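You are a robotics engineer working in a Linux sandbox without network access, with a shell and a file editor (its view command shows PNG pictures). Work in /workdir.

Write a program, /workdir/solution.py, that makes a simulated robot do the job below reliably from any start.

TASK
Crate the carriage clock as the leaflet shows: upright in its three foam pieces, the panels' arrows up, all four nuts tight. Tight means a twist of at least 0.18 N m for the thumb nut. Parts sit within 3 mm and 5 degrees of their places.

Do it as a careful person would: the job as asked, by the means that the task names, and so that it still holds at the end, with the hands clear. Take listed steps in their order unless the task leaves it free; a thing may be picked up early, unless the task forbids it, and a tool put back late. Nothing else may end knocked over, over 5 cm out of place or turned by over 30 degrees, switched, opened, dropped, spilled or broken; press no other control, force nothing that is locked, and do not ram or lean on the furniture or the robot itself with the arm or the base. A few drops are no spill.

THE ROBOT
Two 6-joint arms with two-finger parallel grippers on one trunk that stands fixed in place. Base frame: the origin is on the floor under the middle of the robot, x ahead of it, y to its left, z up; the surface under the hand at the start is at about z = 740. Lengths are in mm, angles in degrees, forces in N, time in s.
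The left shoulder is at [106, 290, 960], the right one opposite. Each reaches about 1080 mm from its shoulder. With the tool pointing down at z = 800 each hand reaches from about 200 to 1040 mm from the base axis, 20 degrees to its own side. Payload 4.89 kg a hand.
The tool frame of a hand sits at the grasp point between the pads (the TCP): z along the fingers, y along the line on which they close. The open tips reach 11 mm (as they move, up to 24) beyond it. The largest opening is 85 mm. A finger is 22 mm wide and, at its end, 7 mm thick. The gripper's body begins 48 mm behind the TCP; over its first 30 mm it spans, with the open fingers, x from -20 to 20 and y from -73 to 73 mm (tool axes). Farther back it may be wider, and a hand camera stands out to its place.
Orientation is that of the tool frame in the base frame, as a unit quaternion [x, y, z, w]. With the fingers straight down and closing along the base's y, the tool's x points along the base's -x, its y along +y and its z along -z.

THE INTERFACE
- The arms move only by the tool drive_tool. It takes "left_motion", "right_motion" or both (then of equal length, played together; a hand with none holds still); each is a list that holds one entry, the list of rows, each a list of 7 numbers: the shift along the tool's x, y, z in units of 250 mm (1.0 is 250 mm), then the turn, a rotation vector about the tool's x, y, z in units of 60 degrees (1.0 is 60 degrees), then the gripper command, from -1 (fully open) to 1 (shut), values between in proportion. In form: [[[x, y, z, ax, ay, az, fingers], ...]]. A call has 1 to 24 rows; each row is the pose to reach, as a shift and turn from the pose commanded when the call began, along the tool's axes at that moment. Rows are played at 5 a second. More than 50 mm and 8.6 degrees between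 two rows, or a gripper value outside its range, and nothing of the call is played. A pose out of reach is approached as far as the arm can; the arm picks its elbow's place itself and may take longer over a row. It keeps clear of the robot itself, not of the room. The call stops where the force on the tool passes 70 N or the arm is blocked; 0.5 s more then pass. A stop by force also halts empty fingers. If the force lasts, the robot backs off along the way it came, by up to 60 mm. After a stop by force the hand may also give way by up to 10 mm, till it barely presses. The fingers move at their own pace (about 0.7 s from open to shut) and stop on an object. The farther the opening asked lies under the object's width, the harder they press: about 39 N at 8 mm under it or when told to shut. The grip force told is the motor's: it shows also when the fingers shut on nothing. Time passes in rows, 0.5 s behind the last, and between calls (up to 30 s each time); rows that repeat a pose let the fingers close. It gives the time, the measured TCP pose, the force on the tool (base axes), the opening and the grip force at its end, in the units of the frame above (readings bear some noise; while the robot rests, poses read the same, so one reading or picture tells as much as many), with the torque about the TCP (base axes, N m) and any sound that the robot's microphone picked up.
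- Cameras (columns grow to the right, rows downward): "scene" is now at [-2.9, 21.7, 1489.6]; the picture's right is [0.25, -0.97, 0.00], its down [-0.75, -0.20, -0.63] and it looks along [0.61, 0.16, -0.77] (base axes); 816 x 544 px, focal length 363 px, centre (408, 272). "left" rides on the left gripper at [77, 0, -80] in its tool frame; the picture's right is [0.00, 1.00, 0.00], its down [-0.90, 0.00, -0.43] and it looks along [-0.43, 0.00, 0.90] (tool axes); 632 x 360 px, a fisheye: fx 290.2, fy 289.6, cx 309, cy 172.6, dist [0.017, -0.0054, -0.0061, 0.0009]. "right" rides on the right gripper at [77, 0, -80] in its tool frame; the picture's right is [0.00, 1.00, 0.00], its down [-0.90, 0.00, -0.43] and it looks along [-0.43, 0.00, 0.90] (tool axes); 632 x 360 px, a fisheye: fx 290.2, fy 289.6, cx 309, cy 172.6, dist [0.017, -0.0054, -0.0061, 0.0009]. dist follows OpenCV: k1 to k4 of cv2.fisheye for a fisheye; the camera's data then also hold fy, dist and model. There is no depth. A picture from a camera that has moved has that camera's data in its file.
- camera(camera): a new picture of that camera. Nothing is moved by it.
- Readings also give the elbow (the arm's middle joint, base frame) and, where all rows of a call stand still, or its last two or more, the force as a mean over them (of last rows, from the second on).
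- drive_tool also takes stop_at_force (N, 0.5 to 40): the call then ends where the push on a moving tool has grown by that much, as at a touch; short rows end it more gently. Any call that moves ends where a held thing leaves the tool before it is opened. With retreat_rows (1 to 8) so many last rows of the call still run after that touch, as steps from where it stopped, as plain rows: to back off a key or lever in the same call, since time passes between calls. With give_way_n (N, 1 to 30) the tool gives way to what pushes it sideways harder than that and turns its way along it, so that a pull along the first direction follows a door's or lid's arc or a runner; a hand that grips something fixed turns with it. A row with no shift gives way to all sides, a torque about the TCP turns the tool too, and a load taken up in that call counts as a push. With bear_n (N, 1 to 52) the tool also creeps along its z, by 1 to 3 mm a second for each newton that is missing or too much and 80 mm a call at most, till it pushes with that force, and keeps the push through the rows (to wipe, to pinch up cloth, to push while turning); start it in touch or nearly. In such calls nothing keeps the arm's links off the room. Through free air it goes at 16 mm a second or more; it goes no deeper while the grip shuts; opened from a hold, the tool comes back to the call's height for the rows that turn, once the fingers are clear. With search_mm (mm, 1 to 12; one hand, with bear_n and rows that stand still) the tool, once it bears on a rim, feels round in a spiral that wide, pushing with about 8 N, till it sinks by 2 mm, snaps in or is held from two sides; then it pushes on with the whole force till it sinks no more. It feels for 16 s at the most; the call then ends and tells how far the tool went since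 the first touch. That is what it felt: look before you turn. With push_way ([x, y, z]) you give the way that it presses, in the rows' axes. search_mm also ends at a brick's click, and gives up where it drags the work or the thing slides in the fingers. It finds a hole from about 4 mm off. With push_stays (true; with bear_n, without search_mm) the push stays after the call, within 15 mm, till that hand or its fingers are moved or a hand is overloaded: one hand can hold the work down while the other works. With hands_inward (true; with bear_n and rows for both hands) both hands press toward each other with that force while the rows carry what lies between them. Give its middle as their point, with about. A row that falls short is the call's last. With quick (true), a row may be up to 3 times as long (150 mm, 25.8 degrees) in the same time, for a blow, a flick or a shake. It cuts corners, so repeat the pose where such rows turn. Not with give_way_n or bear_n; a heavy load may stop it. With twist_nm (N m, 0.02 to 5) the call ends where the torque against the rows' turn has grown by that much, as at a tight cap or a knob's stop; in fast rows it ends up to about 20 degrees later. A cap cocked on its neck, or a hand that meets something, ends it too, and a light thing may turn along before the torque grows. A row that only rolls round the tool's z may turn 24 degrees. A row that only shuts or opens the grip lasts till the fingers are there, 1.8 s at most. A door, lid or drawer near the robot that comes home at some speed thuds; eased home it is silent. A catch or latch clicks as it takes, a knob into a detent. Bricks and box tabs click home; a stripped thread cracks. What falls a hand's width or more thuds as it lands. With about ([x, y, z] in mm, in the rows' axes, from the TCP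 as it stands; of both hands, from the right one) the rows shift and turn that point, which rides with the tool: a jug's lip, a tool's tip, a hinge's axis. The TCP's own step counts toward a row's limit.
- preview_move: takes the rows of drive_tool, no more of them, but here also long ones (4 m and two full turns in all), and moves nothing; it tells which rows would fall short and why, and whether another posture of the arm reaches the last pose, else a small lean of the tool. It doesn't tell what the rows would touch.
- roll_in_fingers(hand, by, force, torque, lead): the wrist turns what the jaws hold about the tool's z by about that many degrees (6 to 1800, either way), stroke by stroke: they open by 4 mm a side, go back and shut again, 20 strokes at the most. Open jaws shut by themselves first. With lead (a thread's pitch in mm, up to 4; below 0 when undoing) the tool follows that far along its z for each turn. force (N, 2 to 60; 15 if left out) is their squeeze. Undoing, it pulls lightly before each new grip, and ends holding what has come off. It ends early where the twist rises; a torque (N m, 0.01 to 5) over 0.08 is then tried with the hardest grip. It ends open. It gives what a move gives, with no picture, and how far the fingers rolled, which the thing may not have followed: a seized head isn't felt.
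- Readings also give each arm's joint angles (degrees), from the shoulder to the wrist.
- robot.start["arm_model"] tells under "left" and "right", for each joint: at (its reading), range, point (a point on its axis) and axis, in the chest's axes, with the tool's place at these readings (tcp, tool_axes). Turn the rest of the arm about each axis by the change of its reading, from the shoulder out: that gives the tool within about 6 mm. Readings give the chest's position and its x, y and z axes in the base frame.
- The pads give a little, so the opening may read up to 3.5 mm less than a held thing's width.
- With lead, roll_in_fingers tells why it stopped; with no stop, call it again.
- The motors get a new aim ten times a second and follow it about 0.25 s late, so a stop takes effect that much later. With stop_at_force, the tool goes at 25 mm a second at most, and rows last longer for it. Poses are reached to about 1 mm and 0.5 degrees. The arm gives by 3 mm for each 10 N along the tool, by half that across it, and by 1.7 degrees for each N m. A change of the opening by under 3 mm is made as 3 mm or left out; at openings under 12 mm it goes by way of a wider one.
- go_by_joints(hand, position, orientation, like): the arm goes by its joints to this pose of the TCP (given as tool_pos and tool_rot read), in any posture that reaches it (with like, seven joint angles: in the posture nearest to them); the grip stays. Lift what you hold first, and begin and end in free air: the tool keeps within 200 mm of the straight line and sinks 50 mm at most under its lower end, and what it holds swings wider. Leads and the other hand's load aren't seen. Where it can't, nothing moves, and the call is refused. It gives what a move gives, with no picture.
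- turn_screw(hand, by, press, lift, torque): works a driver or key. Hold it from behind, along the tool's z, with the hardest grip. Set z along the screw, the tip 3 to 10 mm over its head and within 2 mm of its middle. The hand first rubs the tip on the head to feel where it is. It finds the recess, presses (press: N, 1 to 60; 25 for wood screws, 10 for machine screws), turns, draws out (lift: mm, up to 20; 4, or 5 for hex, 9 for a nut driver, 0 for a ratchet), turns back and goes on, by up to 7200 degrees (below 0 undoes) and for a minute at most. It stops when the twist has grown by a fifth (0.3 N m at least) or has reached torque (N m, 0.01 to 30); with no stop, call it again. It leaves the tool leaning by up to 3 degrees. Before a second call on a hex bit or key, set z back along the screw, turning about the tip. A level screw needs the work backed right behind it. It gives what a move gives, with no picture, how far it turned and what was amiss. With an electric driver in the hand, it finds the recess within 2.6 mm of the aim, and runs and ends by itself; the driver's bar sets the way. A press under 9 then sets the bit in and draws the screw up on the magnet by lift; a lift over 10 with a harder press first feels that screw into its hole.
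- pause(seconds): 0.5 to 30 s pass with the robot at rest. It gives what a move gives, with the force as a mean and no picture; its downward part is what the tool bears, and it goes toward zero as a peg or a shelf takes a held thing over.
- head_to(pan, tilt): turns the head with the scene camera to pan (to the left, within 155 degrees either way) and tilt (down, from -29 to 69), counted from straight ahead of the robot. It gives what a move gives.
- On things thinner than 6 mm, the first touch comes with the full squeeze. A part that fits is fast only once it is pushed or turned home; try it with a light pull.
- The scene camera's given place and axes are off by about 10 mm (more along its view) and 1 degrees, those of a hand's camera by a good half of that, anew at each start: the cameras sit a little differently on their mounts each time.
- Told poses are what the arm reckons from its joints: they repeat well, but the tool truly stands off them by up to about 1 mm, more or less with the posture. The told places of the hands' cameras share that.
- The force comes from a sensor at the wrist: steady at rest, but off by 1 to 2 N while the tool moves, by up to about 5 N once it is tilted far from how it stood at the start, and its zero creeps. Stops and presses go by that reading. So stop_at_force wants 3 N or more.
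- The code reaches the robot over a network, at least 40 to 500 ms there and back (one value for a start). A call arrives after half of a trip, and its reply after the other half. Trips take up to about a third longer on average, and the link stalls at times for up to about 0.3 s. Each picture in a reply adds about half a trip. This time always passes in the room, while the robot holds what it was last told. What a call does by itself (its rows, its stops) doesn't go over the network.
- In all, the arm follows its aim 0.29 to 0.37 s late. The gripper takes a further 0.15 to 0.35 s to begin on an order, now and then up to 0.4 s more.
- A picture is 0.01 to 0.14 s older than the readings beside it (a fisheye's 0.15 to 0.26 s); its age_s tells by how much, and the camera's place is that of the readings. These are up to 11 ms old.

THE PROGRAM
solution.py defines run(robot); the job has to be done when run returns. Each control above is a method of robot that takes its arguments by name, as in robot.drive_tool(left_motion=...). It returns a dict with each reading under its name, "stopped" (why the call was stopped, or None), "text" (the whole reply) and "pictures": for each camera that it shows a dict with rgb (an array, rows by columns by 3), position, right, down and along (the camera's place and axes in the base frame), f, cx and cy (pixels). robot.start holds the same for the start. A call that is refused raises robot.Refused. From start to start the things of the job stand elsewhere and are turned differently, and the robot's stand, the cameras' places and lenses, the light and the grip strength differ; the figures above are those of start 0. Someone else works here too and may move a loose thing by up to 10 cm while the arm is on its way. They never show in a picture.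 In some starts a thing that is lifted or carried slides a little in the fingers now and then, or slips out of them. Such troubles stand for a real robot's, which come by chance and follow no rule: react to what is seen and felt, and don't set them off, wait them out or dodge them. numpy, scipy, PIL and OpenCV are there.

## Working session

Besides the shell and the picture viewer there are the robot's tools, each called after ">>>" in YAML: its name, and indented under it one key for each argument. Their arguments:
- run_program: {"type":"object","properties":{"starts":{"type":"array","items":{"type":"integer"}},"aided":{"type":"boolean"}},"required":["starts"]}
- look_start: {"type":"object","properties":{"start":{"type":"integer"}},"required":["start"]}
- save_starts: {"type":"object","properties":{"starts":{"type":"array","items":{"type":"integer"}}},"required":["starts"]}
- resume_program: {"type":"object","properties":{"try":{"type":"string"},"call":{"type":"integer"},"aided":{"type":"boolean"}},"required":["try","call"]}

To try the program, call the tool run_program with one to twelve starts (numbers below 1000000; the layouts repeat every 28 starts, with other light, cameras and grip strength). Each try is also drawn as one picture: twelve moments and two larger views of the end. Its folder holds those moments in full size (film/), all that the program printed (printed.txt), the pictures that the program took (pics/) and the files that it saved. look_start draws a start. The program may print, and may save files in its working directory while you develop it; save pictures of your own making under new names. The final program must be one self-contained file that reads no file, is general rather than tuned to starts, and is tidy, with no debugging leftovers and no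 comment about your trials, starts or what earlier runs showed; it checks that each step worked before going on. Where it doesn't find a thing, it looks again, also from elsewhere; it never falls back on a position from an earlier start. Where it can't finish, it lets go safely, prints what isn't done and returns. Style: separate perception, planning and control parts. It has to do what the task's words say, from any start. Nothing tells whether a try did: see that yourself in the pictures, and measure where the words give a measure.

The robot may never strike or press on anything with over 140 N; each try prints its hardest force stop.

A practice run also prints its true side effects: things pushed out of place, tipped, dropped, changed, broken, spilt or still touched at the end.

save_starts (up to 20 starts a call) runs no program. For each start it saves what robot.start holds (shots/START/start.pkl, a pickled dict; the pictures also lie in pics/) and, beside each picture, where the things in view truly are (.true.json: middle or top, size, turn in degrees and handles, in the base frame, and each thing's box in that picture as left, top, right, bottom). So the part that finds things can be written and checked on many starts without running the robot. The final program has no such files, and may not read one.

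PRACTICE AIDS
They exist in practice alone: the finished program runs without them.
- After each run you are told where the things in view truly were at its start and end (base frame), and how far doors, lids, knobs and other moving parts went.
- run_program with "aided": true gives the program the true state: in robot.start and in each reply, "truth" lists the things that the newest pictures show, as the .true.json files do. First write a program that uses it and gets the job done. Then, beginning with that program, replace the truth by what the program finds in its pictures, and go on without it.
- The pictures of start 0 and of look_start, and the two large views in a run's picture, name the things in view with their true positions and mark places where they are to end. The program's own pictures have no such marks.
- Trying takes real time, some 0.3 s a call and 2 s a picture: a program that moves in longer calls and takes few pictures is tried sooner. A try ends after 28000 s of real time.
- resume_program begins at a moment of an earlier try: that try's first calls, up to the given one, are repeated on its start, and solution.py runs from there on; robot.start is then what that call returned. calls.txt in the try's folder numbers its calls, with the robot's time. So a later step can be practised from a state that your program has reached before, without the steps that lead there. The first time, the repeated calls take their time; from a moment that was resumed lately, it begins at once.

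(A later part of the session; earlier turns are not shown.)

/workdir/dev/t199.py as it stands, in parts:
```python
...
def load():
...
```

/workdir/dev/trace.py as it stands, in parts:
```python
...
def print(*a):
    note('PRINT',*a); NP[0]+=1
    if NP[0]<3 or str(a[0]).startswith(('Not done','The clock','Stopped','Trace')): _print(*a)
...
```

```bash
cd /workdir; cat src/e_scene.py; cat src/g_grasps.py; grep -rhn "roll" runs/*/printed.txt | sed 's/[0-9.-]\+/N/g' | cut -c1-300 | sort | uniq -c | sort -rn | head -30
```

```text
from d_finding import *


# ======================================================================
# Perception: what is known about the bench
# ======================================================================

BENCH_GRID = (np.arange(300.0, 800, 10), np.arange(-500.0, 700, 10))
LARGE_KINDS = ("base", "cradle", "collar", "pad", "clock", "top", "bar")
SEEN, GONE = 0.40, 0.27     # merits of a body that a close view confirms, and rules out
SOME_COLOUR = 0.35          # the share of its colour that a known body still shows in shade or glare
SEATED = (0.6, 0.6, 0.02, 0.02, 0.02, 1.5)      # the play of a part in the crate
LYING = (2, 2, 2, 2, 2, 2)

# How a held part may lie otherwise than thought, in the tool's axes.
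FIRM = (0.3, 0.1, 0.01, 0.01, 0.01, 0.01)
SANK = (0.7, 0.2, 2.5, 0.3, 0.1, 0.3)
SLID = (2, 0.3, 3, 0.4, 0.6, 0.5)
TIPPED = (2, 0.3, 3, 0.4, 3, 0.5)
FLOATING = (1.5, 0.4, 4, 0.4, 1.5, 0.6)


def in_tool_axes(body, spread):
    """The covariance of a held body's pose."""
    back = inv(body.T)
    carry = block_diag(back[:3, :3], back[:3, :3])
    carry[:3, 3:] = np.radians(np.cross(back[:3, 3], back[:3, :3].T).T)
    return carry @ np.diag(np.square(spread)) @ carry.T


def twist(part):
    """By how much a packed part is turned on its seat."""
    return gap(part.slot.T, part.T)[1]


def overhang(part):
    """How far a packed part juts out of its place, at the worst corner."""
    return np.abs(apply(part.T, part.shape.hull) - apply(part.slot.T, part.shape.hull))[:, :2].max()


def strays(part):
    """How far a packed part is off its seat, as a share of its play."""
    off = np.abs(twist_between(part.slot.T, part.T))
    return max(off[:2].max() / part.slot.play[0], off[5] / part.slot.play[1])


class Scene:
    """The bodies on the bench and in the crate, clutter that is none of them, and where the bench is bare."""

    def __init__(self):
        self.bodies = []
        self.doubted = []
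        self.clutter = np.zeros((0, 3))
        self.bare = np.zeros([len(axis) for axis in BENCH_GRID], bool)

    @property
    def base(self):
        return next((body for body in self.bodies if body.kind == "base"), None)

    def loose(self, kind):
        return [body for body in self.bodies if body.kind == kind and not body.sits_on]

    def packed(self, *kinds):
        return [body for body in self.bodies if body.sits_on and (body.kind in kinds or not kinds)]

    def lacking(self, kind):
        return LOOKS[kind].count - sum(body.kind == kind for body in self.bodies)

    def without(self, *bodies):
        return [body for body in self.bodies if body not in bodies]

    def begin(self, views_by_hand):
        """Calibrate the hands' cameras on a first survey, and find what it shows."""
        pads, views = [], sum(views_by_hand, [])
        for own in views_by_hand:
            pads += calibrate_on_fingers(own)
            calibrate_tint(own)
        finder = Finder(views)
        finder.add_missing(self.bodies, LARGE_KINDS, SURE)
        free = {**{view.mount: MOUNT_SPREAD for view in views}, **{body: RESTING for body in self.bodies}}
        fit(free, views, fixed=pads, arm_spread=ARM_SPREAD, reaches=(4, 3, 2))
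        self._find(finder)
        self._map(finder)

    def search(self, views, wanted=None):
        """Bring the loose things up to date with new views; a wanted kind is sought lying anyhow, too."""
        finder = Finder(views, list(self.doubted))
        for body in [body for body in self.bodies if body.kind != "base" and not body.sits_on]:
            near, look = best_views(body, views, 4), LOOKS[body.kind]
            if sum(shown_share(body, view, self.bodies) > 0.4 for view in near) >= 3:
                if finder.settle(body, self.bodies, SOME_COLOUR, 0.1 * bool(look.mark)) < SEEN - look.doubt:
                    self.doubt(body)
        self._find(finder)
        if wanted:
            finder.add_missing(self.bodies, [wanted], LIKELY, anyhow=True)
        self.clutter = self._unexplained(self.clutter)

    def doubt(self, body):
        """Drop a body, until it is found anew."""
        self.bodies.remove(body)
        self.doubted.append(body)

    def _find(self, finder):
        had_base = self.base
        for least in (SURE, LIKELY):
            finder.add_missing(self.bodies, LOOKS, least)
        if self.base and not had_base or not self.packed():
            self._face_robot()

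    def _face_robot(self):
        """The base looks the same from four sides: its front is the side that faces the robot."""
        if self.base:
            off = -90 - yaw_of(self.base.T)
            self.base.T = self.base.T @ pose(rot=rot_z(off - wrap(off, 90)))

    def _unexplained(self, points):
        return points[inside_share(points[:, None], self.bodies, 9.0) == 0]

    def _map(self, finder):
        lengths = np.linalg.norm(finder.lines[:, 1] - finder.lines[:, 0], axis=1)
        points = np.concatenate([np.linspace(*line, int(length / 6) + 2) for line, length in zip(finder.lines, lengths)]
                                + [np.zeros((0, 3))])
        points = self._unexplained(points[points[:, 2] > TABLE_Z + 15])
        self.clutter = points[cKDTree(points).query_ball_point(points, 15, return_length=True) > 9]
        spots = grid_points(*BENCH_GRID, [TABLE_Z])
        hits, seen = np.zeros(len(spots)), np.zeros(len(spots))
        for view in finder.views:
            cells = view.cells(view.project(spots))
            shown = view.clear[cells] & (np.linalg.norm(spots[:, :2] - view.camera[:2, 3], axis=1) < 280)
            shown[shown] = ~hidden(spots[shown], view, self.bodies)
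            hits, seen = hits + (view.mask("mat")[cells] & shown), seen + shown
        covered = inside_share(spots[:, None], self.bodies, 10.0) > 0
        self.bare = ndimage.binary_closing(((hits > 0.6 * seen) | covered).reshape(self.bare.shape))

    def steady(self):
        """Correct the loose things' poses: none reaches into the bench, and a tipped nut has its y axis level."""
        for part in [body for body in self.without(self.base) if not body.sits_on]:
            if part.kind == "nut" and abs(part.T[2, 2]) < 0.96:
                part.T = part.T @ pose(rot=rot_z(math.degrees(math.atan2(part.T[2, 1], part.T[2, 0]))))
            part.T = shifted(part.T, UP * max(0.0, -heights_of(part.shape, part.T[None])[0]))

    def bare_spots(self, radius):
        """Points of the bench that have nothing but the job's things within a radius."""
        room = ndimage.distance_transform_edt(self.bare, sampling=10.0)
        return grid_points(*BENCH_GRID, [TABLE_Z])[room.ravel() > radius]

    def track(self, part, views):
        """Refit a part to close views, if they show it there or nearby; tells its merit."""
        level, kept = set_down(part.kind, part.T[None])
        kept = kept[0] and not part.sits_on and part.T[2, 2] > 0
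        spread = np.minimum(LOOKS[part.kind].spread if kept else LYING, 3)
        start, tried = part.T, []
        for width in (0, 1, 4):
            part.T = level[0] if kept else start
            if width:
                climb(part, views, np.where(spread < 2, spread, spread * width), (1.0, 0.5, 0.25, 0.12), 500)
            fit({part: spread}, views, self.bodies, reaches=(6, 4, 3, 2))
            tried.append((merit(part, views, self.bodies, SOME_COLOUR) - LOOKS[part.kind].doubt * bool(width), part.T))
            if tried[-1][0] > 0.73 - LOOKS[part.kind].doubt:
                break
        worth, found = max(tried, key=lambda t: t[0])
        part.T = found if worth > SEEN else start
        if worth > SEEN and part.kind == "post" and abs(part.world[2, 2]) > 0.9:
            turn_right_way(part, views, self.bodies, 0.04 if part.sits_on else 0.0)
        elif part.kind == "clock" and part.sits_on:
            turn_right_way(part, views, self.bodies, -0.2)      # the dial has to show
        elif worth > SEEN and part.kind == "nut" and not part.sits_on:
            self._face_nut(part, views)
        note("  track", part.kind, [round(t[0], 2) for t in tried], twist_between(start, part.T))  # dev
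        return worth

    def _face_nut(self, nut, views):
        """A nut belongs on its rod with the boss down; the views tell on which of its faces the boss is."""
        others, turned = self.without(nut), Body("nut", nut.T @ pose((0, 0, NUT_HEIGHT), rot_x(180)))
        fit({}, views, others, [nut], reaches=())
        fit({turned: LYING}, views, others, reaches=(6, 4, 3, 2))
        note("  face", nut.support, turned.support)  # dev
        if turned.support > nut.support + 0.02:
            nut.T = turned.T

    def rules_out(self, part, view):
        fit({}, [view], self.bodies, [part], reaches=())
        return merit(part, [view], self.bodies, SOME_COLOUR) < GONE

    @staticmethod
    def slips(load, view):
        """Guesses at how a held part lies, each with its spread and with the merit that it has to gain."""
        start, doubt, down = load.T, LOOKS[load.kind].doubt, -view.tool[2, :3]
        if load.kind in ("panel", "clock"):       # the one shows too few edges, the other too many reflections
            gain = doubt + LOOKS[load.kind].gleam
            return [(start, FIRM, 0)] + [(shifted(start, drop * down), SANK, gain) for drop in (0, 4, 8)]
        slips = grid_points((0, -5, 5, -10, 10), (0, -5, 5, 10), (0, -6, 6, -12, 12, -20, 20))
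        pivot = pose((0, 0, tip_reach(view.opening) - 10))
        tipped = pivot @ poses(slips[:, [0, 0, 1]] * (1, 0, 1), spin(slips[:, 2:] * (0, 1, 0))) @ inv(pivot) @ start
        slid = poses(np.outer(np.r_[-30:-5, 8:28], down), np.eye(3)) @ start
        tipped, slid = (stack[np.argsort(-edge_votes(load.shape, view.tool @ stack, view, 400)[0])]
                        for stack in (tipped, slid))
        return [(start, FIRM, 0), (start, SLID, doubt / 2), (shifted(start, 5 * down), SLID, doubt),
                (start, TIPPED, doubt + 0.04), (slid[0], SLID, doubt + 0.04),
                *[(T, TIPPED, doubt + 0.06) for T in tipped[:4]]]

    def track_load(self, load, view, floating):
        """Refit a held part, which keeps its place unless the view shows that it slid; tells its merit."""
        start, doubt, tried = load.T, LOOKS[load.kind].doubt, []
        for load.T, spread, handicap in self.slips(load, view):
            fit({load: in_tool_axes(load, FLOATING if floating else spread)}, [view], self.bodies,
                reaches=(10, 6, 3, 2) if handicap else (5, 3, 2))
            tried.append((merit(load, [view], self.bodies, SOME_COLOUR) - handicap, load.T))
            if len(tried) == 4 and max(worth for worth, _ in tried) > 0.75 - 2 * doubt:
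                break
        worth, found = max(tried, key=lambda t: t[0])
        load.T = found if worth > GONE else start
        note("  load", load.kind, np.round([t[0] for t in tried], 2), twist_between(pose(), found @ inv(start)))  # dev
        return worth

    def stays(self, part, views):
        """Whether the views show a packed part where it is thought to be; if not, it goes where it seems to be."""
        seated, worth, doubt = part.T, merit(part, views, self.bodies, SOME_COLOUR), LOOKS[part.kind].doubt
        elsewhere = self.track(part, views) > worth + doubt + 0.04 and gap(seated, part.T)[0] > 2.5
        elsewhere |= gap(seated, part.T)[1] > 45
        note("  seated", part.kind, round(worth, 2), elsewhere, twist_between(part.slot.T, seated))  # dev
        if worth < SEEN - doubt or elsewhere:
            return False
        part.T = seated
        return True

    def seat(self, part, slot, views):
        """Count a part as packed if the views show it in its slot, else as loose where it seems to be."""
        part.T, part.slot, part.sits_on = slot.T, slot, self.base
        self.track_crate(views)
        if self.stays(part, views) and strays(part) < 1 and not self.cradle_shifted(views):
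            return True
        self.unpack(part)
        return False

    def cradle_shifted(self, views):
        """Whether the cradle has been pushed so far aside that it will be in the way of the posts."""
        if self.packed("post") or not self.packed("cradle"):
            return False
        cradle = self.packed("cradle")[0]
        seated = cradle.T
        if self.packed("collar") or self.stays(cradle, views) or strays(cradle) < 2.5:
            cradle.T = seated
        return strays(cradle) > 1.6

    @staticmethod
    def unpack(*parts):
        for part in parts:
            part.T, part.sits_on = part.world, None

    def track_crate(self, views, load=None):
        """Refit the base and what is packed on it; tells whether the views show them there or nearby."""
        base, packed = self.base, self.packed()
        crate, others = [base] + packed, self.bodies + ([load] if load else [])
        base.T = flat_pose(*base.T[:2, 3], TABLE_Z, yaw_of(base.T))
        start, tried = [base.T] + [blend(part.slot.T, part.T, 0.5) for part in packed], []
        for width in (0, 1, 4):
            for body, T in zip(crate, start):
                body.T = T
            if width:
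                climb(base, views, np.multiply((4, 4, 0, 0, 0, 2), width), (1.0, 0.5, 0.25, 0.12), 400,
                      self.packed("post", "top", "bar"))
            free = {base: (2, 2, 0.5, 0.08, 0.08, 1), **{part: SEATED for part in packed}}
            matches = fit(free, views, others, reaches=(5, 3, 2))
            votes = np.concatenate([match.agreement() for match in matches] + [np.zeros(10)])
            tried.append((votes.mean() - 0.02 * width, [body.T for body in crate]))
            if tried[0][0] > 0.58:
                break
        worth, found = max(tried, key=lambda t: t[0])
        for body, T in zip(crate, found if worth > SEEN else start):
            body.T = T
        note("  crate", [round(t[0], 2) for t in tried], len(votes), twist_between(start[0], found[0]))  # dev
        return worth > SEEN

    def find_crate(self, views):
        """Look for a crate that has been moved far; tells whether it was found."""
        base = self.base
        for found in Finder(views).find("base", 1, self.without(base, *self.packed()), LIKELY - 0.1):
            off = yaw_of(base.T) - yaw_of(found.T)
            base.T = found.T @ pose(rot=rot_z(off - wrap(off, 90)))
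            return True
        return False
from f_reach import *


# ======================================================================
# Planning: the leaflet's steps, and the ways to hold each part
# ======================================================================

@dataclass(eq=False)
class Slot:
    """A part's place in the base's frame, whose y points away from the robot."""
    kind: str
    T: np.ndarray
    ledges: tuple                 # the heights over its seat at which the part may meet a rim, from the top down
    play: tuple = (3.0, 5.0)      # how far off and turned it may sit, so that the next parts still fit
    bias: tuple = (0.0, 0.0)      # where to aim within its play
    push: float = 4.0             # the force that slides it in
    release: float = 0.0          # the height at which it is let go, where the fingers can't follow it
    near: float = 3.0             # a stop no higher than this over its seat is the seat

    @property
    def entry(self):
        return self.ledges[0]

    @property
    def over_rods(self):
        """The height over its seat at which the part is level with the rods' ends."""
        return ROD_TOP_Z - self.T[2, 3] - SHAPES[self.kind].bounds[0, 2]

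    def widen(self):
        """Ask a little less of the next attempt."""
        self.play = np.minimum(np.multiply(self.play, 1.15), Slot.play)

    @property
    def asides(self):
        """Shifts at which a part that sticks may find its way; those away from the foam come first."""
        outward = math.degrees(math.atan2(self.T[1, 3], self.T[0, 3]))
        rings = ((1.5, (0, 60, -60, 120, -120, 180)), (2.8, (30, -30, 90, -90, 150, -150)))
        return [rot_z(outward + angle) @ (radius, 0, 0) for radius, angles in rings for angle in angles]


def leaflet():
    """The places in the leaflet's order; of like ones, those far from the robot come first."""
    corners = [(k, *ROD_XY[k]) for k in (3, 2, 0, 1)]
    sides = [(0, ROD_OFFSET, 0), (-ROD_OFFSET, 0, 90), (ROD_OFFSET, 0, 90), (0, -ROD_OFFSET, 0)]
    return [Slot("cradle", flat_pose(0, 0, DECK_Z), (10,), (1.2, 0.9)),
            Slot("clock", flat_pose(0, 0, 38), (22,), near=12),
            Slot("collar", flat_pose(0, 0, 60), (53, 45), (1.4, 1.0), release=7, near=10),
            *[Slot("post", flat_pose(x, y, 81, 90 * k), (146, 88, 34, 8), bias=0.4 * np.sign((x, y)), push=7)
              for k, x, y in corners],
            *[Slot("panel", flat_pose(x, y, DECK_Z, yaw), (110, 88, 34), (2.5, 2.5), push=6) for x, y, yaw in sides],
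            Slot("pad", flat_pose(0, 0, 114), (22,), release=2, near=5),
            Slot("top", flat_pose(0, 0, 136), (36,)),
            *[Slot("bar", flat_pose(0, y, 142), (30,)) for y in (ROD_OFFSET, -ROD_OFFSET)],
            *[Slot("nut", flat_pose(x, y, 154), (18,)) for _, x, y in corners]]


def panel_by_corner(end, outward, aside, height, tilt, swing=0.0):
    """A panel's pose in its slot's frame, given by one lower corner: the other one is raised by the tilt."""
    corner = pose((end * SHAPES["panel"].bounds[1, 0], 0, 0))
    return corner @ pose((end * outward, aside, height), rot_z(swing) @ rot_y(end * tilt)) @ inv(corner)


@dataclass
class Hold:
    """How a kind of part is taken. Foam is held from inside its holes, so that it keeps its shape."""
    width: float          # the opening while it is held
    openings: tuple       # on the way in and out
    top: float            # the height of the face that the fingers reach over
    depths: tuple         # and how far they do
    turns: tuple          # directions of the closing axis
    leans: tuple = (0, 15, 30)
    slides: tuple = (0,)  # along the part, from its middle
    shallow: tuple = (0,)  # of a leaning hand: toward its own side of the part
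    soft: bool = False
    lift: float = 4.0     # a pull that lifts it, and nothing that it may hang on


QUARTERS, HALVES, ANY_TURN = (0, 90, 180, 270), (0, 180), tuple(range(0, 360, 15))
HOLDS = {
    "cradle": Hold(41, (15,), 34, (17,), QUARTERS, soft=True, lift=5.5),
    "collar": Hold(41, (20,), 54, (13, 7), QUARTERS, soft=True, lift=5.5),
    "pad": Hold(77, (58,), 20, (10,), (90, 270), (0, 15), soft=True, lift=5.5),
    "clock": Hold(48, (68, 58), 67, (30, 45), QUARTERS, (0, 15, 30, 45, 60, 90), shallow=(0, 10), lift=7.0),
    "post": Hold(30, (48, 38), 55, (19, 35, 50, 66), QUARTERS, (0, 10, 20, 30, 40, 50, 60, 75, 90),
                 shallow=(0, 7, 15)),
    "panel": Hold(6, (22, 14), 109, (19,), HALVES, (0, 10, 20, 30), (0, -20, 20)),
    "top": Hold(18, (36,), 20, (12.5,), HALVES, lift=5.0),
    "bar": Hold(24, (42, 32, 30), 12, (10, 7), HALVES, slides=(0, -25, 25)),
    "nut": Hold(27, (44, 35), NUT_HEIGHT, (13.5, 10), ANY_TURN, (0, 15, 30, 45), shallow=(0, 4)),
}


def symmetries(kind):
    """The turns that leave a part looking the same."""
    if kind == "post":
        return [pose(), END_OVER_END]
    turns = {"clock": (0,), "top": (0,), "cradle": QUARTERS, "collar": QUARTERS, "nut": ANY_TURN[::2]}
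    return [pose(rot=rot_z(turn)) for turn in turns.get(kind, HALVES)]


def resting_poses(kind, lying):
    """How a part can be left on the bench: upright, or lying on its side on the way to that."""
    shape = SHAPES[kind]
    turns = [pose()] + [END_OVER_END] * (kind == "post")
    if lying:
        rolls = {"post": QUARTERS, "clock": QUARTERS, "nut": ANY_TURN}.get(kind, ())
        turns = [pose(rot=rot_y(90) @ rot_z(roll)) for roll in rolls]
    turns = [T @ pose(-shape.centre) for T in turns]
    return [shifted(T, -UP * heights_of(shape, T[None])[0]) for T in turns]


@dataclass(eq=False)
class Grasp:
    """The tool's pose in a part's frame."""
    T: np.ndarray
    lean: float
    cost: float
    plain: bool       # over the part's middle and not too deep, as fits into the crate


@lru_cache(maxsize=None)
def grasps(kind):
    """The hand may lean about its closing axis, so the pads always lie flat on the part."""
    hold, part, found = HOLDS[kind], Body(kind, pose()), []
    leans = sorted({sign * lean for lean in hold.leans for sign in (1, -1)})
    for lean, depth, slide, shallow in itertools.product(leans, hold.depths, hold.slides, hold.shallow):
        if shallow and abs(lean) < 30:
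            continue
        pad_z = hold.top - depth + 10 * math.cos(math.radians(lean)) + 11 * abs(math.sin(math.radians(lean)))
        pads = tool_pose((slide + shallow * np.sign(lean), 0, pad_z), 0, (0, lean, 0))
        cost = abs(slide) / 15 + shallow / 6 + (lean / 35) ** 2 * (depth == hold.depths[0])
        cost += 4 * (depth < hold.depths[0])
        for turn in hold.turns:
            T = flat_pose(0, 0, 0, turn) @ backed(pads, tip_reach(hold.width) - 10)
            if clearance(hand_shape(hold.openings[-1]), T, [part]) > (-2 if hold.soft else 2.5):
                found.append(Grasp(T, lean, cost, depth <= hold.depths[0] and not shallow))
    if kind == "post":
        found += [replace(grasp, T=END_OVER_END @ grasp.T) for grasp in found]
    if kind == "nut":       # from below, for one that lies upside down
        found += [replace(grasp, T=pose((0, 0, 21), rot_x(180)) @ grasp.T, plain=False)
                  for grasp in found if abs(grasp.lean) == hold.leans[-1]]
    return found
```

```bash
cd /workdir; grep -rhi "rolled\|twist" runs/*/printed.txt | grep -v "twists" | sed 's/-\?[0-9][0-9.]*/N/g' | cut -c1-420 | sort | uniq -c | sort -rn | head -30; ls runs/033_start238; cat src/h_planner.py
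```

```text
calls.txt
film
film.png
pics
printed.txt
solution.py
from g_grasps import *


# ======================================================================
# Planning: which hand takes which part, and along what route
# ======================================================================

HOVERS = (95.0, 42.0)       # how far behind a grasp the hand stops to look
HEADROOM = 15.0
MOST_LEAN = 62.0


class Skyline:
    """The height of the bodies over the bench, a little widened."""

    def __init__(self, bodies, widen=20):
        self.heights = np.full((130, 200), TABLE_Z)
        for body in bodies:
            corners, covered = body.corners, np.zeros(self.heights.shape, np.uint8)
            cv2.fillConvexPoly(covered, cv2.convexHull(np.int32(self._cells(corners)[::-1]).T.copy()), 1)
            self.heights = np.maximum(self.heights, covered * corners[:, 2].max())
        self.heights = ndimage.maximum_filter(self.heights, 2 * (widen // 10) + 1)

    def _cells(self, points):
        return tuple(np.clip(np.rint(points[..., k] / 10).astype(int) + first, 0, size - 1)
                     for k, first, size in ((0, 0, 130), (1, 100, 200)))

    def rise(self, points, floor=TABLE_Z):
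        """By how much points have to rise to be over everything."""
        return float((np.maximum(self.heights[self._cells(points)], floor) - points[..., 2]).max())


@dataclass(eq=False)
class Plan:
    """One hand takes a part and puts it into its slot, or, with no slot, upright on the bench."""
    side: str
    part: Body
    grasp: Grasp
    goal: np.ndarray = None     # the part's pose at the end, in the frame of the slot or the base frame
    slot: Slot = None
    opening_in: int = 0
    opening_out: int = 0

    @property
    def pick(self):
        return self.part.world @ self.grasp.T


def at_height(tool, z):
    return shifted(tool, UP * (z - tool[2, 3]))


def at_most(tool, x):
    return shifted(tool, (min(0.0, x - tool[0, 3]), 0, 0))


def righted(tool, share):
    """A tool pose with only a share of its lean."""
    return tool_pose(tool[:3, 3], heading_of(tool), share * lean_of(tool))


def strain(tool):
    """How awkward a tool pose is: best is straight down, with the camera on the robot's side."""
    lean = math.degrees(math.acos(np.clip(-tool[2, 2], -1, 1)))
    return math.inf if lean > MOST_LEAN else (lean / 25) ** 2 + (heading_of(tool) / 90) ** 2


def over_bench(tool, opening):
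    return apply(tool, hand_shape(opening).hull)[:, 2].min() > TABLE_Z + 0.5


def can_hold(kind, T, grasp):
    """Whether a hand can be at a part on the bench with its fingers level, and without leaning too far."""
    tool = T @ grasp.T
    return abs(tool[2, 1]) < 0.1 and math.isfinite(strain(tool)) and over_bench(tool, HOLDS[kind].openings[0])


@lru_cache(maxsize=None)
def standing_grasps(kind):
    """The grasps that lean half way, and so can take a lying part and stand it up."""
    return [grasp for grasp in grasps(kind) if 40 <= abs(grasp.lean) <= 50
            and any(can_hold(kind, rest, grasp) for rest in resting_poses(kind, lying=False))]


def cheapest(options, judge, limit=math.inf):
    """Of (cost, option) pairs, the one whose cost is least once the judge has added to it."""
    best, chosen = limit, None
    for cost, option in sorted(options, key=lambda pair: pair[0]):
        if cost >= best:
            break
        total = cost + judge(option)
        if total < best:
            best, chosen = total, option
    return best, chosen


class Planner:
    """Chooses grasps and routes for the scene as it is known."""

    def __init__(self, scene, chains):
        self.scene, self.chains = scene, chains
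        self.failed_picks = []
        self._stations = {}

    @property
    def front(self):
        """Behind this x stand leaflets and other tall things: a hand goes there only straight ahead."""
        return self.scene.base.T[0, 3] if self.scene.base else 550.0

    @staticmethod
    def side_for(place, busy):
        """The arm that looks at a place: the one at work, unless that has to reach far across."""
        return busy if busy and abs(place[1]) < 200 else "left" if place[1] > 0 else "right"

    def within_reach(self, side, tool):
        """A tool pose, drawn toward the arm's own side of the bench until the arm reaches it."""
        chain = self.chains[side]
        way = unit((chain.home - tool[:3, 3]) * (1, 1, 0))
        for distance in range(0, 500, 20):
            if chain.solve(shifted(tool, way * distance)) is not None:
                return shifted(tool, way * distance)
        return None

    @staticmethod
    def clear_height(skyline, tools, load, floor=TABLE_Z):
        """The height of the TCP at which the hand and its load pass over everything in some poses."""
        points = hand_shape(60).points[::5]
        if load:
            points = np.vstack([points, apply(load.T, load.shape.points[::4]), apply(load.T, load.shape.hull)])
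        return skyline.rise(place_all(np.array([at_height(tool, 0) for tool in tools]), points), floor) + HEADROOM

    def lifted(self, side, tool, load, skyline):
        """The pose over a tool pose from which the hand can come forward; None if it is out of reach."""
        way = leg(tool, at_most(tool, self.front), 0, 20)
        for floor in (TABLE_Z + 110, TABLE_Z):
            over = at_height(tool, max(tool[2, 3], self.clear_height(skyline, way, load, floor)))
            if self.chains[side].solve(over) is not None:
                return over
        return None

    def way_out(self, part):
        """The shift that takes a part beside the crate from under its edge; none if it can rise straight up."""
        base, crate = self.scene.base, [self.scene.base] + self.scene.packed()
        if np.abs(apply(inv(base.T), part.centre)[:2]).max() > base.shape.bounds[1, 0]:
            for shift in np.outer(range(0, 60, 10), unit((part.centre - base.centre) * (1, 1, 0)) + 0.1 * UP):
                if all(clearance(part.shape, shifted(part.world, shift + UP * height), crate, 2.0) > 1
                       for height in range(20, 180, 10)):
                    return shift
        return np.zeros(3)

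    def route(self, side, start, goal, load):
        """Waypoints from one tool pose to another: up, forward, across, back and down."""
        chain, skyline = self.chains[side], Skyline(self.scene.bodies)
        if np.linalg.norm((goal - start)[:2, 3]) < 12 and gap(start, goal)[1] < 6:
            return [at_height(goal if goal[2, 3] < start[2, 3] else start, max(start[2, 3], goal[2, 3])), goal]
        first, last = (self.lifted(side, tool, load, skyline) for tool in (start, goal))
        first, last = start if first is None else first, goal if last is None else last
        routes = []
        for inset, share in itertools.product(range(0, 200, 40), (1, 0.5, 0)):
            a, b = (at_most(righted(tool, share), self.front - inset) for tool in (first, last))
            across = leg(a, b, chain.turn_between(a, b), 20)
            if share < 1:
                across += leg(first, a, 0, 20) + leg(b, last, 0, 20)
            z = self.clear_height(skyline, across, load, TABLE_Z + 110)
            a, b = at_height(a, max(z, a[2, 3])), at_height(b, max(z, b[2, 3]))
            rise, sink = (at_height(tool, over[2, 3]) if share < 1 or tool[0, 3] <= self.front - inset else tool
                          for tool, over in ((first, a), (last, b)))
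            points = [start]
            for point in (rise, a, b, sink, goal):
                if max(gap(points[-1], point)) > 0.5:
                    points.append(point)
            routes.append((chain.misses(points), points[1:] or [goal]))
            if not routes[-1][0]:
                break
        return min(routes, key=lambda route: route[0])[1]

    def station(self, side, part, grasp, tools):
        """What it costs to have the hand at a grasp and on the way there, and the opening to have."""
        key = side, part, np.round(tools[0], 2).tobytes()
        if key not in self._stations:
            others, load = self.scene.without(part), Body(part.kind, inv(grasp.T), True)
            cost, opening = self.cramp(tools, HOLDS[part.kind], others)
            if math.isfinite(cost):
                cost += self.stretch(side, tools, load, others)
            if math.isfinite(cost):
                cost += self.snag(tools[0], HOLDS[part.kind], others)
            self._stations[key] = cost, opening
        return self._stations[key]

    @staticmethod
    def cramp(tools, hold, others):
        """The cost of too little room for the open hand, and the opening at which it is least."""
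        best = (math.inf, 0)
        for opening in hold.openings:
            hand = hand_shape(opening)
            if not over_bench(tools[0], opening):
                continue
            room = clearance(hand, tools[0], others, 6.0 if hold.soft else min(6.0, (opening - hold.width) / 2))
            if room > -2:
                room = min(clearance(hand, tool, others, room) for tool in tools[1:])
                best = min(best, (0.1 * (6 - room) ** 2 + 8 * max(0.0, 1 - room), opening), key=lambda b: b[0])
            if room >= 4:
                break
        return best

    @staticmethod
    def snag(tool, hold, others):
        """The cost of what the shut fingers may catch on, at a grasp and straight over it."""
        room = 3.0
        for height in (0, 12, 28, 50, 80):
            room = clearance(hand_shape(hold.width), shifted(tool, UP * height), others, room)
            if room < -0.5:
                return math.inf
        return (3 - room) ** 2

    def burden(self, part):
        """The cost of what lies on a part."""
        room = min(clearance(part.shape, shifted(part.world, UP * height), self.scene.without(part), -1.0)
                   for height in (10, 25, 50))
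        return 3 * (-1 - room)

    def stretch(self, side, tools, load, others):
        """Infinite where the arm can't get to a grasp and away with the load; else the cost of clutter there."""
        chain = self.chains[side]
        joints = chain.solve(tools[0])
        if joints is None or chain.solve(tools[-2]) is None:
            return math.inf
        if self.lifted(side, tools[0], load, Skyline(others)) is None:
            return math.inf
        wrist = chain.wrist_points(joints)
        if Skyline(others, 50).rise(wrist) > -WRIST_RADIUS:
            return math.inf
        clutter = self.scene.clutter[np.linalg.norm(self.scene.clutter - tools[0][:3, 3], axis=1) < 400]
        near_hand = box_distance(apply(inv(tools[0]), clutter), hand_shape(40).solids) < 12
        near_wrist = cKDTree(wrist).query(clutter)[0] < WRIST_RADIUS + 10
        return min((near_hand | near_wrist).sum() / 25, 6.0)

    def judge_pick(self, plan):
        tools = [backed(plan.pick, distance) for distance in (0, 15, 28, *HOVERS[::-1])]
        cost, plan.opening_in = self.station(plan.side, plan.part, plan.grasp, tools + [shifted(tools[-1], UP * 45)])
        alike = [np.abs(tools[0] - pick)[:3] < (0.3, 0.3, 0.3, 10) for pick in self.failed_picks]
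        return cost + 6 * sum(test.all() for test in alike)

    def judge_place(self, plan):
        frame = shifted(self.scene.base.T @ plan.slot.T, UP * plan.slot.release) if plan.slot else pose()
        place = frame @ plan.goal @ plan.grasp.T
        tools = [shifted(place, UP * height) for height in (0, 15, 40, 60)]
        cost, plan.opening_out = self.station(plan.side, plan.part, plan.grasp, tools)
        return cost

    def awkward(self, side, tool):
        return strain(tool) + self.chains[side].stretch(tool)

    def picks(self, parts, busy):
        """Every way to take one of some parts in which the hand doesn't lean too far, with a first cost."""
        self._stations = {}
        burdens = {part: self.burden(part) for part in parts}
        for side, part in itertools.product(self.chains, parts):
            for grasp in grasps(part.kind):
                cost = grasp.cost + self.awkward(side, part.world @ grasp.T) + 0.7 * (side != busy)
                cost += burdens[part] - min(burdens.values())
                if math.isfinite(cost):
                    yield cost, Plan(side, part, grasp)

    def straight_in(self, parts, slot, busy):
        """The best way to take one of some parts and put it into a slot, and its cost."""
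        options, target = [], self.scene.base.T @ slot.T
        for cost, plan in self.picks(parts, busy):
            if abs(plan.grasp.lean) <= (0 if slot.kind == "nut" else 30) and plan.grasp.plain:
                for turn in symmetries(slot.kind):
                    more = abs(plan.grasp.lean) / 4 + 1.5 * self.awkward(plan.side, target @ turn @ plan.grasp.T)
                    options.append((cost + more, replace(plan, goal=turn, slot=slot)))

        def judge(plan):
            cost = self.judge_pick(plan)
            return cost + self.judge_place(plan) if math.isfinite(cost) else cost

        return cheapest(options, judge)

    def free_spots(self, part, count=14):
        """Places for a part on the bench, with room round them and in easy reach of both arms, with their costs."""
        half = part.shape.bounds[1, :2]
        radius = np.linalg.norm(half)
        spots = self.scene.bare_spots(radius + 12)
        room = np.min([box_distance(apply(inv(body.world), spots), body.shape.bounds[None])
                       for body in self.scene.without(part)], 0)
        costs = np.linalg.norm((spots[:, :2] - (540, 0)) / (150, 250), axis=1) + 100 / np.clip(room - radius, 6, 70)
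        costs += np.maximum(spots[:, 0] - self.front - 40, 0) / 4
        costs[room < half.min() + 12] = np.inf
        chosen = []
        for k in np.argsort(costs)[:np.isfinite(costs).sum()]:
            if len(chosen) < count and all(np.linalg.norm(spots[k] - spots[j]) > 35 for j in chosen):
                chosen.append(k)
        return [(costs[k], spots[k]) for k in chosen]

    def judge_regrasp(self, plan):
        """The cost, beyond the usual, of taking a part that was laid on its side so that it can be stood up."""
        laid = Body(plan.part.kind, plan.goal)
        options = [(self.awkward(plan.side, plan.goal @ grasp.T), Plan(plan.side, laid, grasp))
                   for grasp in standing_grasps(laid.kind) if can_hold(laid.kind, plan.goal, grasp)]
        return max(0.0, cheapest(options, self.judge_pick)[0] - 6)

    def put_down(self, plan, spots, lying):
        """The best place to leave a part that is taken as planned, and its cost."""
        options = []
        for rest in resting_poses(plan.part.kind, lying):
            if can_hold(plan.part.kind, rest, plan.grasp):
                for (cost, spot), yaw in itertools.product(spots, range(0, 360, 30)):
                    goal = flat_pose(*spot[:2], 0, yaw) @ rest
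                    cost += self.awkward(plan.side, goal @ plan.grasp.T)
                    options.append((cost, replace(plan, goal=goal, slot=None)))

        def judge(option):
            if clearance(plan.part.shape, option.goal, self.scene.without(plan.part)) <= 10:
                return math.inf
            return self.judge_place(option) + (self.judge_regrasp(option) if lying else 0)

        return cheapest(options, judge)

    def onto_bench(self, parts, busy, lying):
        """The best way to take one of some parts and leave it on the bench, and its cost."""
        whole, spots = {}, {part: self.free_spots(part) for part in parts}
        parts = [part for part in parts if spots[part]]

        def least_to_come(plan):
            return ((abs(plan.grasp.lean) - 90 * lying) / 25) ** 2 + spots[plan.part][0][0]

        def judge(plan):
            cost = self.judge_pick(plan)
            if math.isfinite(cost):
                more, whole[plan] = self.put_down(plan, spots[plan.part], lying)
                cost += more - least_to_come(plan)
            return cost

        cost, plan = cheapest([(cost + least_to_come(plan), plan) for cost, plan in self.picks(parts, busy)], judge)
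        return cost + 16 * lying, whole.get(plan)

    def by_way_of_bench(self, parts, busy):
        """The best way to stand one of some parts on the bench, or else to lay it there anew, and its cost."""
        ways = [self.onto_bench(parts, busy, lying=False)]
        if ways[0][0] > 24:
            ways.append(self.onto_bench(parts, busy, lying=True))
        return min(ways, key=lambda way: way[0])

    def next_move(self, parts, slot, busy):
        """A plan that brings one of some parts into a slot, or nearer to it; None if there is none."""
        upright = 0.55 if slot.kind == "panel" else 0.96
        cost, plan = self.straight_in([part for part in parts if abs(part.world[2, 2]) > upright], slot, busy)
        if cost > 20 and slot.kind != "panel":
            other_cost, other = self.by_way_of_bench(parts, busy)
            if other_cost + 10 < cost:
                cost, plan = other_cost, other
        self.cost = cost  # dev
        return plan

    def in_place(self, part, busy):
        """The best way, or None, to take hold of a packed part; of a post, beside the panels in its grooves."""
        options, asides = [], (-17, 17) if part.kind == "post" else (0,)
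        for (cost, plan), aside in itertools.product(self.picks([part], busy), asides):
            if plan.grasp.plain and abs(plan.grasp.lean) <= 30:
                T = shifted(plan.grasp.T, aside * np.cross(plan.grasp.T[:3, 1], UP))
                options.append((cost, replace(plan, grasp=replace(plan.grasp, T=T))))
        return cheapest(options, self.judge_pick)[1]

    def in_the_way(self):
        """The loose parts that lie in or on the base."""
        inside = Body("room", self.scene.base.T, shape=Shape([block(166, 166, DECK_Z - 4, ROD_TOP_Z)]))
        return [part for part in self.scene.bodies if part.kind in HOLDS and not part.sits_on
                and clearance(part.shape, part.T, [inside]) < 3]
```

```bash
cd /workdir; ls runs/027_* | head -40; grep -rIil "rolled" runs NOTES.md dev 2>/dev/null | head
```

```text
runs/027_start140:
calls.txt
film
film.png
log.txt
pics
printed.txt
solution.py
state_00.pkl
state_01.pkl
state_02.pkl
state_03.pkl
state_04.pkl
state_05.pkl
state_06.pkl
state_06_192.pkl
state_end.pkl
v001.pkl
v002.pkl
v003.pkl
v004.pkl
v005.pkl
v006.pkl
v007.pkl
v008.pkl
v009.pkl
v010.pkl
v011.pkl
v012.pkl
v013.pkl
v014.pkl
v015.pkl
v016.pkl
v017.pkl
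v018.pkl
v019.pkl
v020.pkl
v021.pkl
v022.pkl
v023.pkl
runs/019_start58/solution.py
runs/026_start139/log.txt
runs/026_start139/.link/answer386
runs/026_start139/.link/answer387
runs/026_start139/.link/answer384
runs/022_start82/log.txt
runs/022_start82/solution.py
runs/019_start65/log.txt
runs/019_start65/solution.py
runs/019_start61/log.txt
```

```bash
cd /workdir; for r in runs/033_start* runs/030_start* runs/029_start*; do echo -n "$r: "; python3 - "$r" <<'E'
import sys
L=[l.split() for l in open(sys.argv[1]+'/calls.txt') if l.split() and l.split()[0].isdigit()]
out=[]
for a,b in zip(L,L[1:]):
    if b[3]=='roll_in_fingers': out.append(round(float(b[1])-float(a[1])))
print(out, L[-1][:2])
E
done; sed -n 575,640p runs/033_start238/calls.txt | tr '\n' ';'; ls runs/033_start238/pics | tail -120 | tr '\n' ' '
```

```text
runs/033_start227: [69, 65, 36, 68, 66, 36, 66, 67, 36, 66, 65, 35] ['584', '1986.9']
runs/033_start228: [66, 64, 36, 66, 63, 35, 66, 64, 37, 65, 63, 35] ['606', '2078.5']
runs/033_start231: [68, 64, 35, 66, 65, 25, 67, 64, 35, 68, 64, 35] ['576', '1905.6']
runs/033_start233: [68, 66, 39, 68, 66, 49, 68, 65, 36, 68, 66, 36] ['563', '2038.3']
runs/033_start236: [66, 63, 35, 67, 64, 35, 68, 64, 36, 68, 64, 36] ['565', '1905.6']
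runs/033_start238: [66, 65, 34, 66, 65, 36, 67, 63, 35, 65, 64, 42, 2, 2] ['814', '2565.0']
runs/030_start197: [68, 66, 37, 68, 67, 37, 68, 65, 36, 69, 65, 36] ['591', '2197.9']
runs/030_start198: [66, 63, 35, 65, 63, 36, 66, 65, 44, 66, 64, 34] ['576', '2065.0']
runs/030_start199: [66, 64, 39, 68, 64, 35, 67, 63, 36, 60, 62, 16, 3, 3, 66, 63, 63, 41, 3, 66, 65, 42, 3, 3, 66, 64, 43, 64, 3, 67, 64, 3, 3, 3, 66, 64, 71, 62, 38, 66, 64, 64, 62, 16, 66, 64, 64, 63, 64] ['947', '4698.2']
runs/030_start202: [66, 63, 35, 66, 62, 46, 64, 63, 34, 66, 63, 34] ['609', '2060.5']
runs/030_start206: [66, 64, 35, 63, 62, 46, 65, 63, 35, 66, 62, 34] ['600', '2125.5']
runs/030_start221: [65, 63, 35, 65, 65, 35, 64, 63, 36, 64, 63, 35] ['608', '1992.1']
runs/029_start207: [66, 65, 36, 67, 64, 36, 67, 65, 35, 66, 65, 35] ['560', '1945.2']
runs/029_start211: [69, 65, 37, 68, 66, 35, 68, 66, 48, 70, 66, 36] ['643', '2039.9']
runs/029_start212: [66, 64, 36, 66, 66, 39, 68, 66, 36, 67, 64, 36] ['609', '2024.1']
runs/029_start215: [66, 66, 47, 66, 66, 35, 68, 66, 35, 67, 65, 36] ['559', '1930.8']
runs/029_start216: [65, 63, 36, 66, 63, 35, 66, 63, 38, 65, 63, 35] ['532', '1859.4']
runs/029_start217: [64, 63, 34, 65, 62, 61, 55, 66, 62, 35, 65, 62, 34] ['557', '1927.9']
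575 1878.3 s camera;576 1899.5 s drive_tool;577 1903.5 s drive_tool;578 1903.7 s camera;579 1905.5 s drive_tool;580 1925.9 s drive_tool;581 1927.9 s drive_tool;582 1928.0 s camera;583 1929.8 s drive_tool;584 1952.3 s drive_tool;585 1954.3 s drive_tool;586 1954.5 s camera;587 1957.5 s drive_tool;588 1957.7 s camera;589 1960.8 s drive_tool;590 1962.6 s drive_tool;591 1970.1 s drive_tool;592 1970.3 s camera;593 1975.1 s drive_tool;594 1982.4 s drive_tool;595 1982.6 s camera;596 1986.2 s drive_tool;597 1987.8 s drive_tool;598 1990.8 s drive_tool;599 1995.2 s drive_tool;600 1997.0 s drive_tool;601 1997.2 s camera;602 2000.2 s drive_tool;603 2000.4 s camera;604 2003.4 s drive_tool;605 2005.0 s drive_tool;606 2010.8 s drive_tool;607 2011.0 s camera;608 2015.0 s drive_tool;609 2015.2 s camera;610 2016.9 s drive_tool;611 2017.0 s camera;612 2019.2 s drive_tool;613 2021.6 s drive_tool;614 2023.0 s drive_tool;615 2088.1 s roll_in_fingers;616 2089.1 s drive_tool;617 2153.4 s roll_in_fingers;618 2195.2 s roll_in_fingers;619 2197.5 s roll_in_fingers;620 2199.8 s roll_in_fingers;621 2201.6 s drive_tool;622 2204.7 s drive_tool;623 2206.5 s drive_tool;624 2206.6 s camera;625 2210.3 s drive_tool;626 2210.6 s camera;627 2213.3 s drive_tool;628 2213.5 s camera;629 2216.2 s drive_tool;630 2216.4 s camera;631 2219.1 s drive_tool;632 2219.2 s camera;633 2221.9 s drive_tool;634 2222.2 s camera;635 2228.2 s drive_tool;636 2228.4 s camera;637 2231.4 s drive_tool;638 2231.6 s camera;639 2234.9 s drive_tool;640 2236.7 s drive_tool;713_left.json 713_left.png 715_left.json 715_left.png 717_left.json 717_left.png 719_left.json 719_left.png 721_left.json 721_left.png 723_left.json 723_left.png 731_left.json 731_left.png 733_left.json 733_left.png 735_left.json 735_left.png 737_left.json 737_left.png 739_left.json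 739_left.png 741_left.json 741_left.png 743_left.json 743_left.png 745_left.json 745_left.png 754_left.json 754_left.png 756_left.json 756_left.png 758_left.json 758_left.png 760_left.json 760_left.png 762_left.json 762_left.png 764_left.json 764_left.png 766_left.json 766_left.png 768_left.json 768_left.png 776_left.json 776_left.png 778_left.json 778_left.png 780_left.json 780_left.png 782_left.json 782_left.png 784_left.json 784_left.png 786_left.json 786_left.png 788_left.json 788_left.png 790_left.json 790_left.png 798_left.json 798_left.png 800_left.json 800_left.png 802_left.json 802_left.png 804_left.json 804_left.png 806_left.json 806_left.png 808_left.json 808_left.png 811_left.json 811_left.png 813_left.json 813_left.png 822_left.json 822_left.png 824_left.json 824_left.png 826_left.json 826_left.png 828_left.json 828_left.png 830_left.json 830_left.png 832_left.json 832_left.png 835_left.json 835_left.png 837_left.json 837_left.png 845_left.json 845_left.png 847_left.json 847_left.png 849_left.json 849_left.png 851_left.json 851_left.png 853_left.json 853_left.png 855_left.json 855_left.png 857_left.json 857_left.png 859_left.json 859_left.png 867_left.json 867_left.png 869_left.json 869_left.png 871_left.json 871_left.png 873_left.json 873_left.png 875_left.json 875_left.png 877_left.json 877_left.png 
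```

```bash
cd /workdir; grep -h "roll_in" runs/02[0-8]*/log.txt | sed 's/-\?[0-9][0-9.]*/N/g' | cut -c1-520 | sort | uniq -c | sort -rn | head -20; echo; grep -h -A1 "roll_in" runs/028_start172/log.txt | cut -c1-700 | head -30; grep -c . runs/033_start238/calls.txt; tail -3 runs/033_start238/calls.txt
```

```text
814
812 2556.2 s camera
813 2562.2 s drive_tool
814 2565.0 s drive_tool
```

```bash
cd /workdir; cat > /tmp/campos.py <<'E'
import json,glob,sys
for f in sorted(glob.glob('runs/033_start238/pics/*.json')):
    n=int(f.split('/')[-1].split('_')[0])
    if int(sys.argv[1])<=n<=int(sys.argv[2]):
        d=json.load(open(f)); print(f.split('/')[-1], {k:d[k] for k in d if k in('position','t','time')})
E
python3 /tmp/campos.py 590 720; cat runs/033_start238/pics/713_left.json; grep -n "nut" src/b_shapes.py
```

```text
592_left.json {'position': [723.9, 65.3, 1064.8]}
596_left.json {'position': [495.9, 53.7, 917.3]}
598_left.json {'position': [506.7, 63.5, 866.3]}
602_left.json {'position': [515.9, 71.1, 996.0]}
606_left.json {'position': [557.5, 389.6, 851.7]}
613_left.json {'position': [553.7, 339.7, 940.6]}
615_left.json {'position': [553.0, 339.8, 888.4]}
619_left.json {'position': [553.6, 340.9, 971.4]}
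621_left.json {'position': [581.5, 146.1, 1041.9]}
623_left.json {'position': [579.6, 146.0, 1031.1]}
635_left.json {'position': [581.0, 185.3, 1063.6]}
638_left.json {'position': [486.0, 52.6, 933.2]}
642_left.json {'position': [486.7, -4.7, 918.7]}
646_left.json {'position': [478.1, 13.7, 917.1]}
648_left.json {'position': [490.7, 17.6, 866.5]}
652_left.json {'position': [501.8, 22.0, 990.5]}
656_left.json {'position': [558.6, 369.7, 850.9]}
662_left.json {'position': [551.3, 300.2, 942.0]}
664_left.json {'position': [550.6, 298.8, 887.8]}
668_left.json {'position': [550.9, 298.9, 971.2]}
670_left.json {'position': [574.5, 29.2, 1040.8]}
672_left.json {'position': [573.2, 30.2, 1030.7]}
687_left.json {'position': [625.1, 27.6, 1089.6]}
689_left.json {'position': [629.2, 153.6, 1080.1]}
691_left.json {'position': [523.8, 135.4, 1100.0]}
693_left.json {'position': [535.0, 28.0, 1049.6]}
695_left.json {'position': [523.6, -79.2, 1099.5]}
697_left.json {'position': [630.2, -97.0, 1079.6]}
699_left.json {'position': [623.8, -42.3, 1095.3]}
701_left.json {'position': [623.1, -41.5, 1041.9]}
709_left.json {'position': [623.2, 28.9, 1090.0]}
711_left.json {'position': [629.5, 153.7, 1080.6]}
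713_left.json {'position': [523.8, 136.0, 1100.3]}
715_left.json {'position': [534.3, 27.8, 1049.5]}
717_left.json {'position': [523.2, -77.1, 1101.2]}
719_left.json {'position': [628.9, -96.1, 1080.3]}
{"position": [523.8, 136.0, 1100.3], "right": [0.6429, 0.7659, -0.0041], "down": [0.694, -0.5802, 0.4264], "along": [0.3242, -0.2769, -0.9046], "f": 290.2, "cx": 309.0, "cy": 172.6, "fy": 289.6, "dist": [0.017, -0.0054, -0.0061, 0.0009], "model": "fisheye", "age_s": 0.238}150:    "nut": Shape(rings=[(0, 0, NUT_HEIGHT, 13.6, 1), (0, 0, NUT_HEIGHT, -3.0, 1), (0, 0, 5, 13.6, -1),
```

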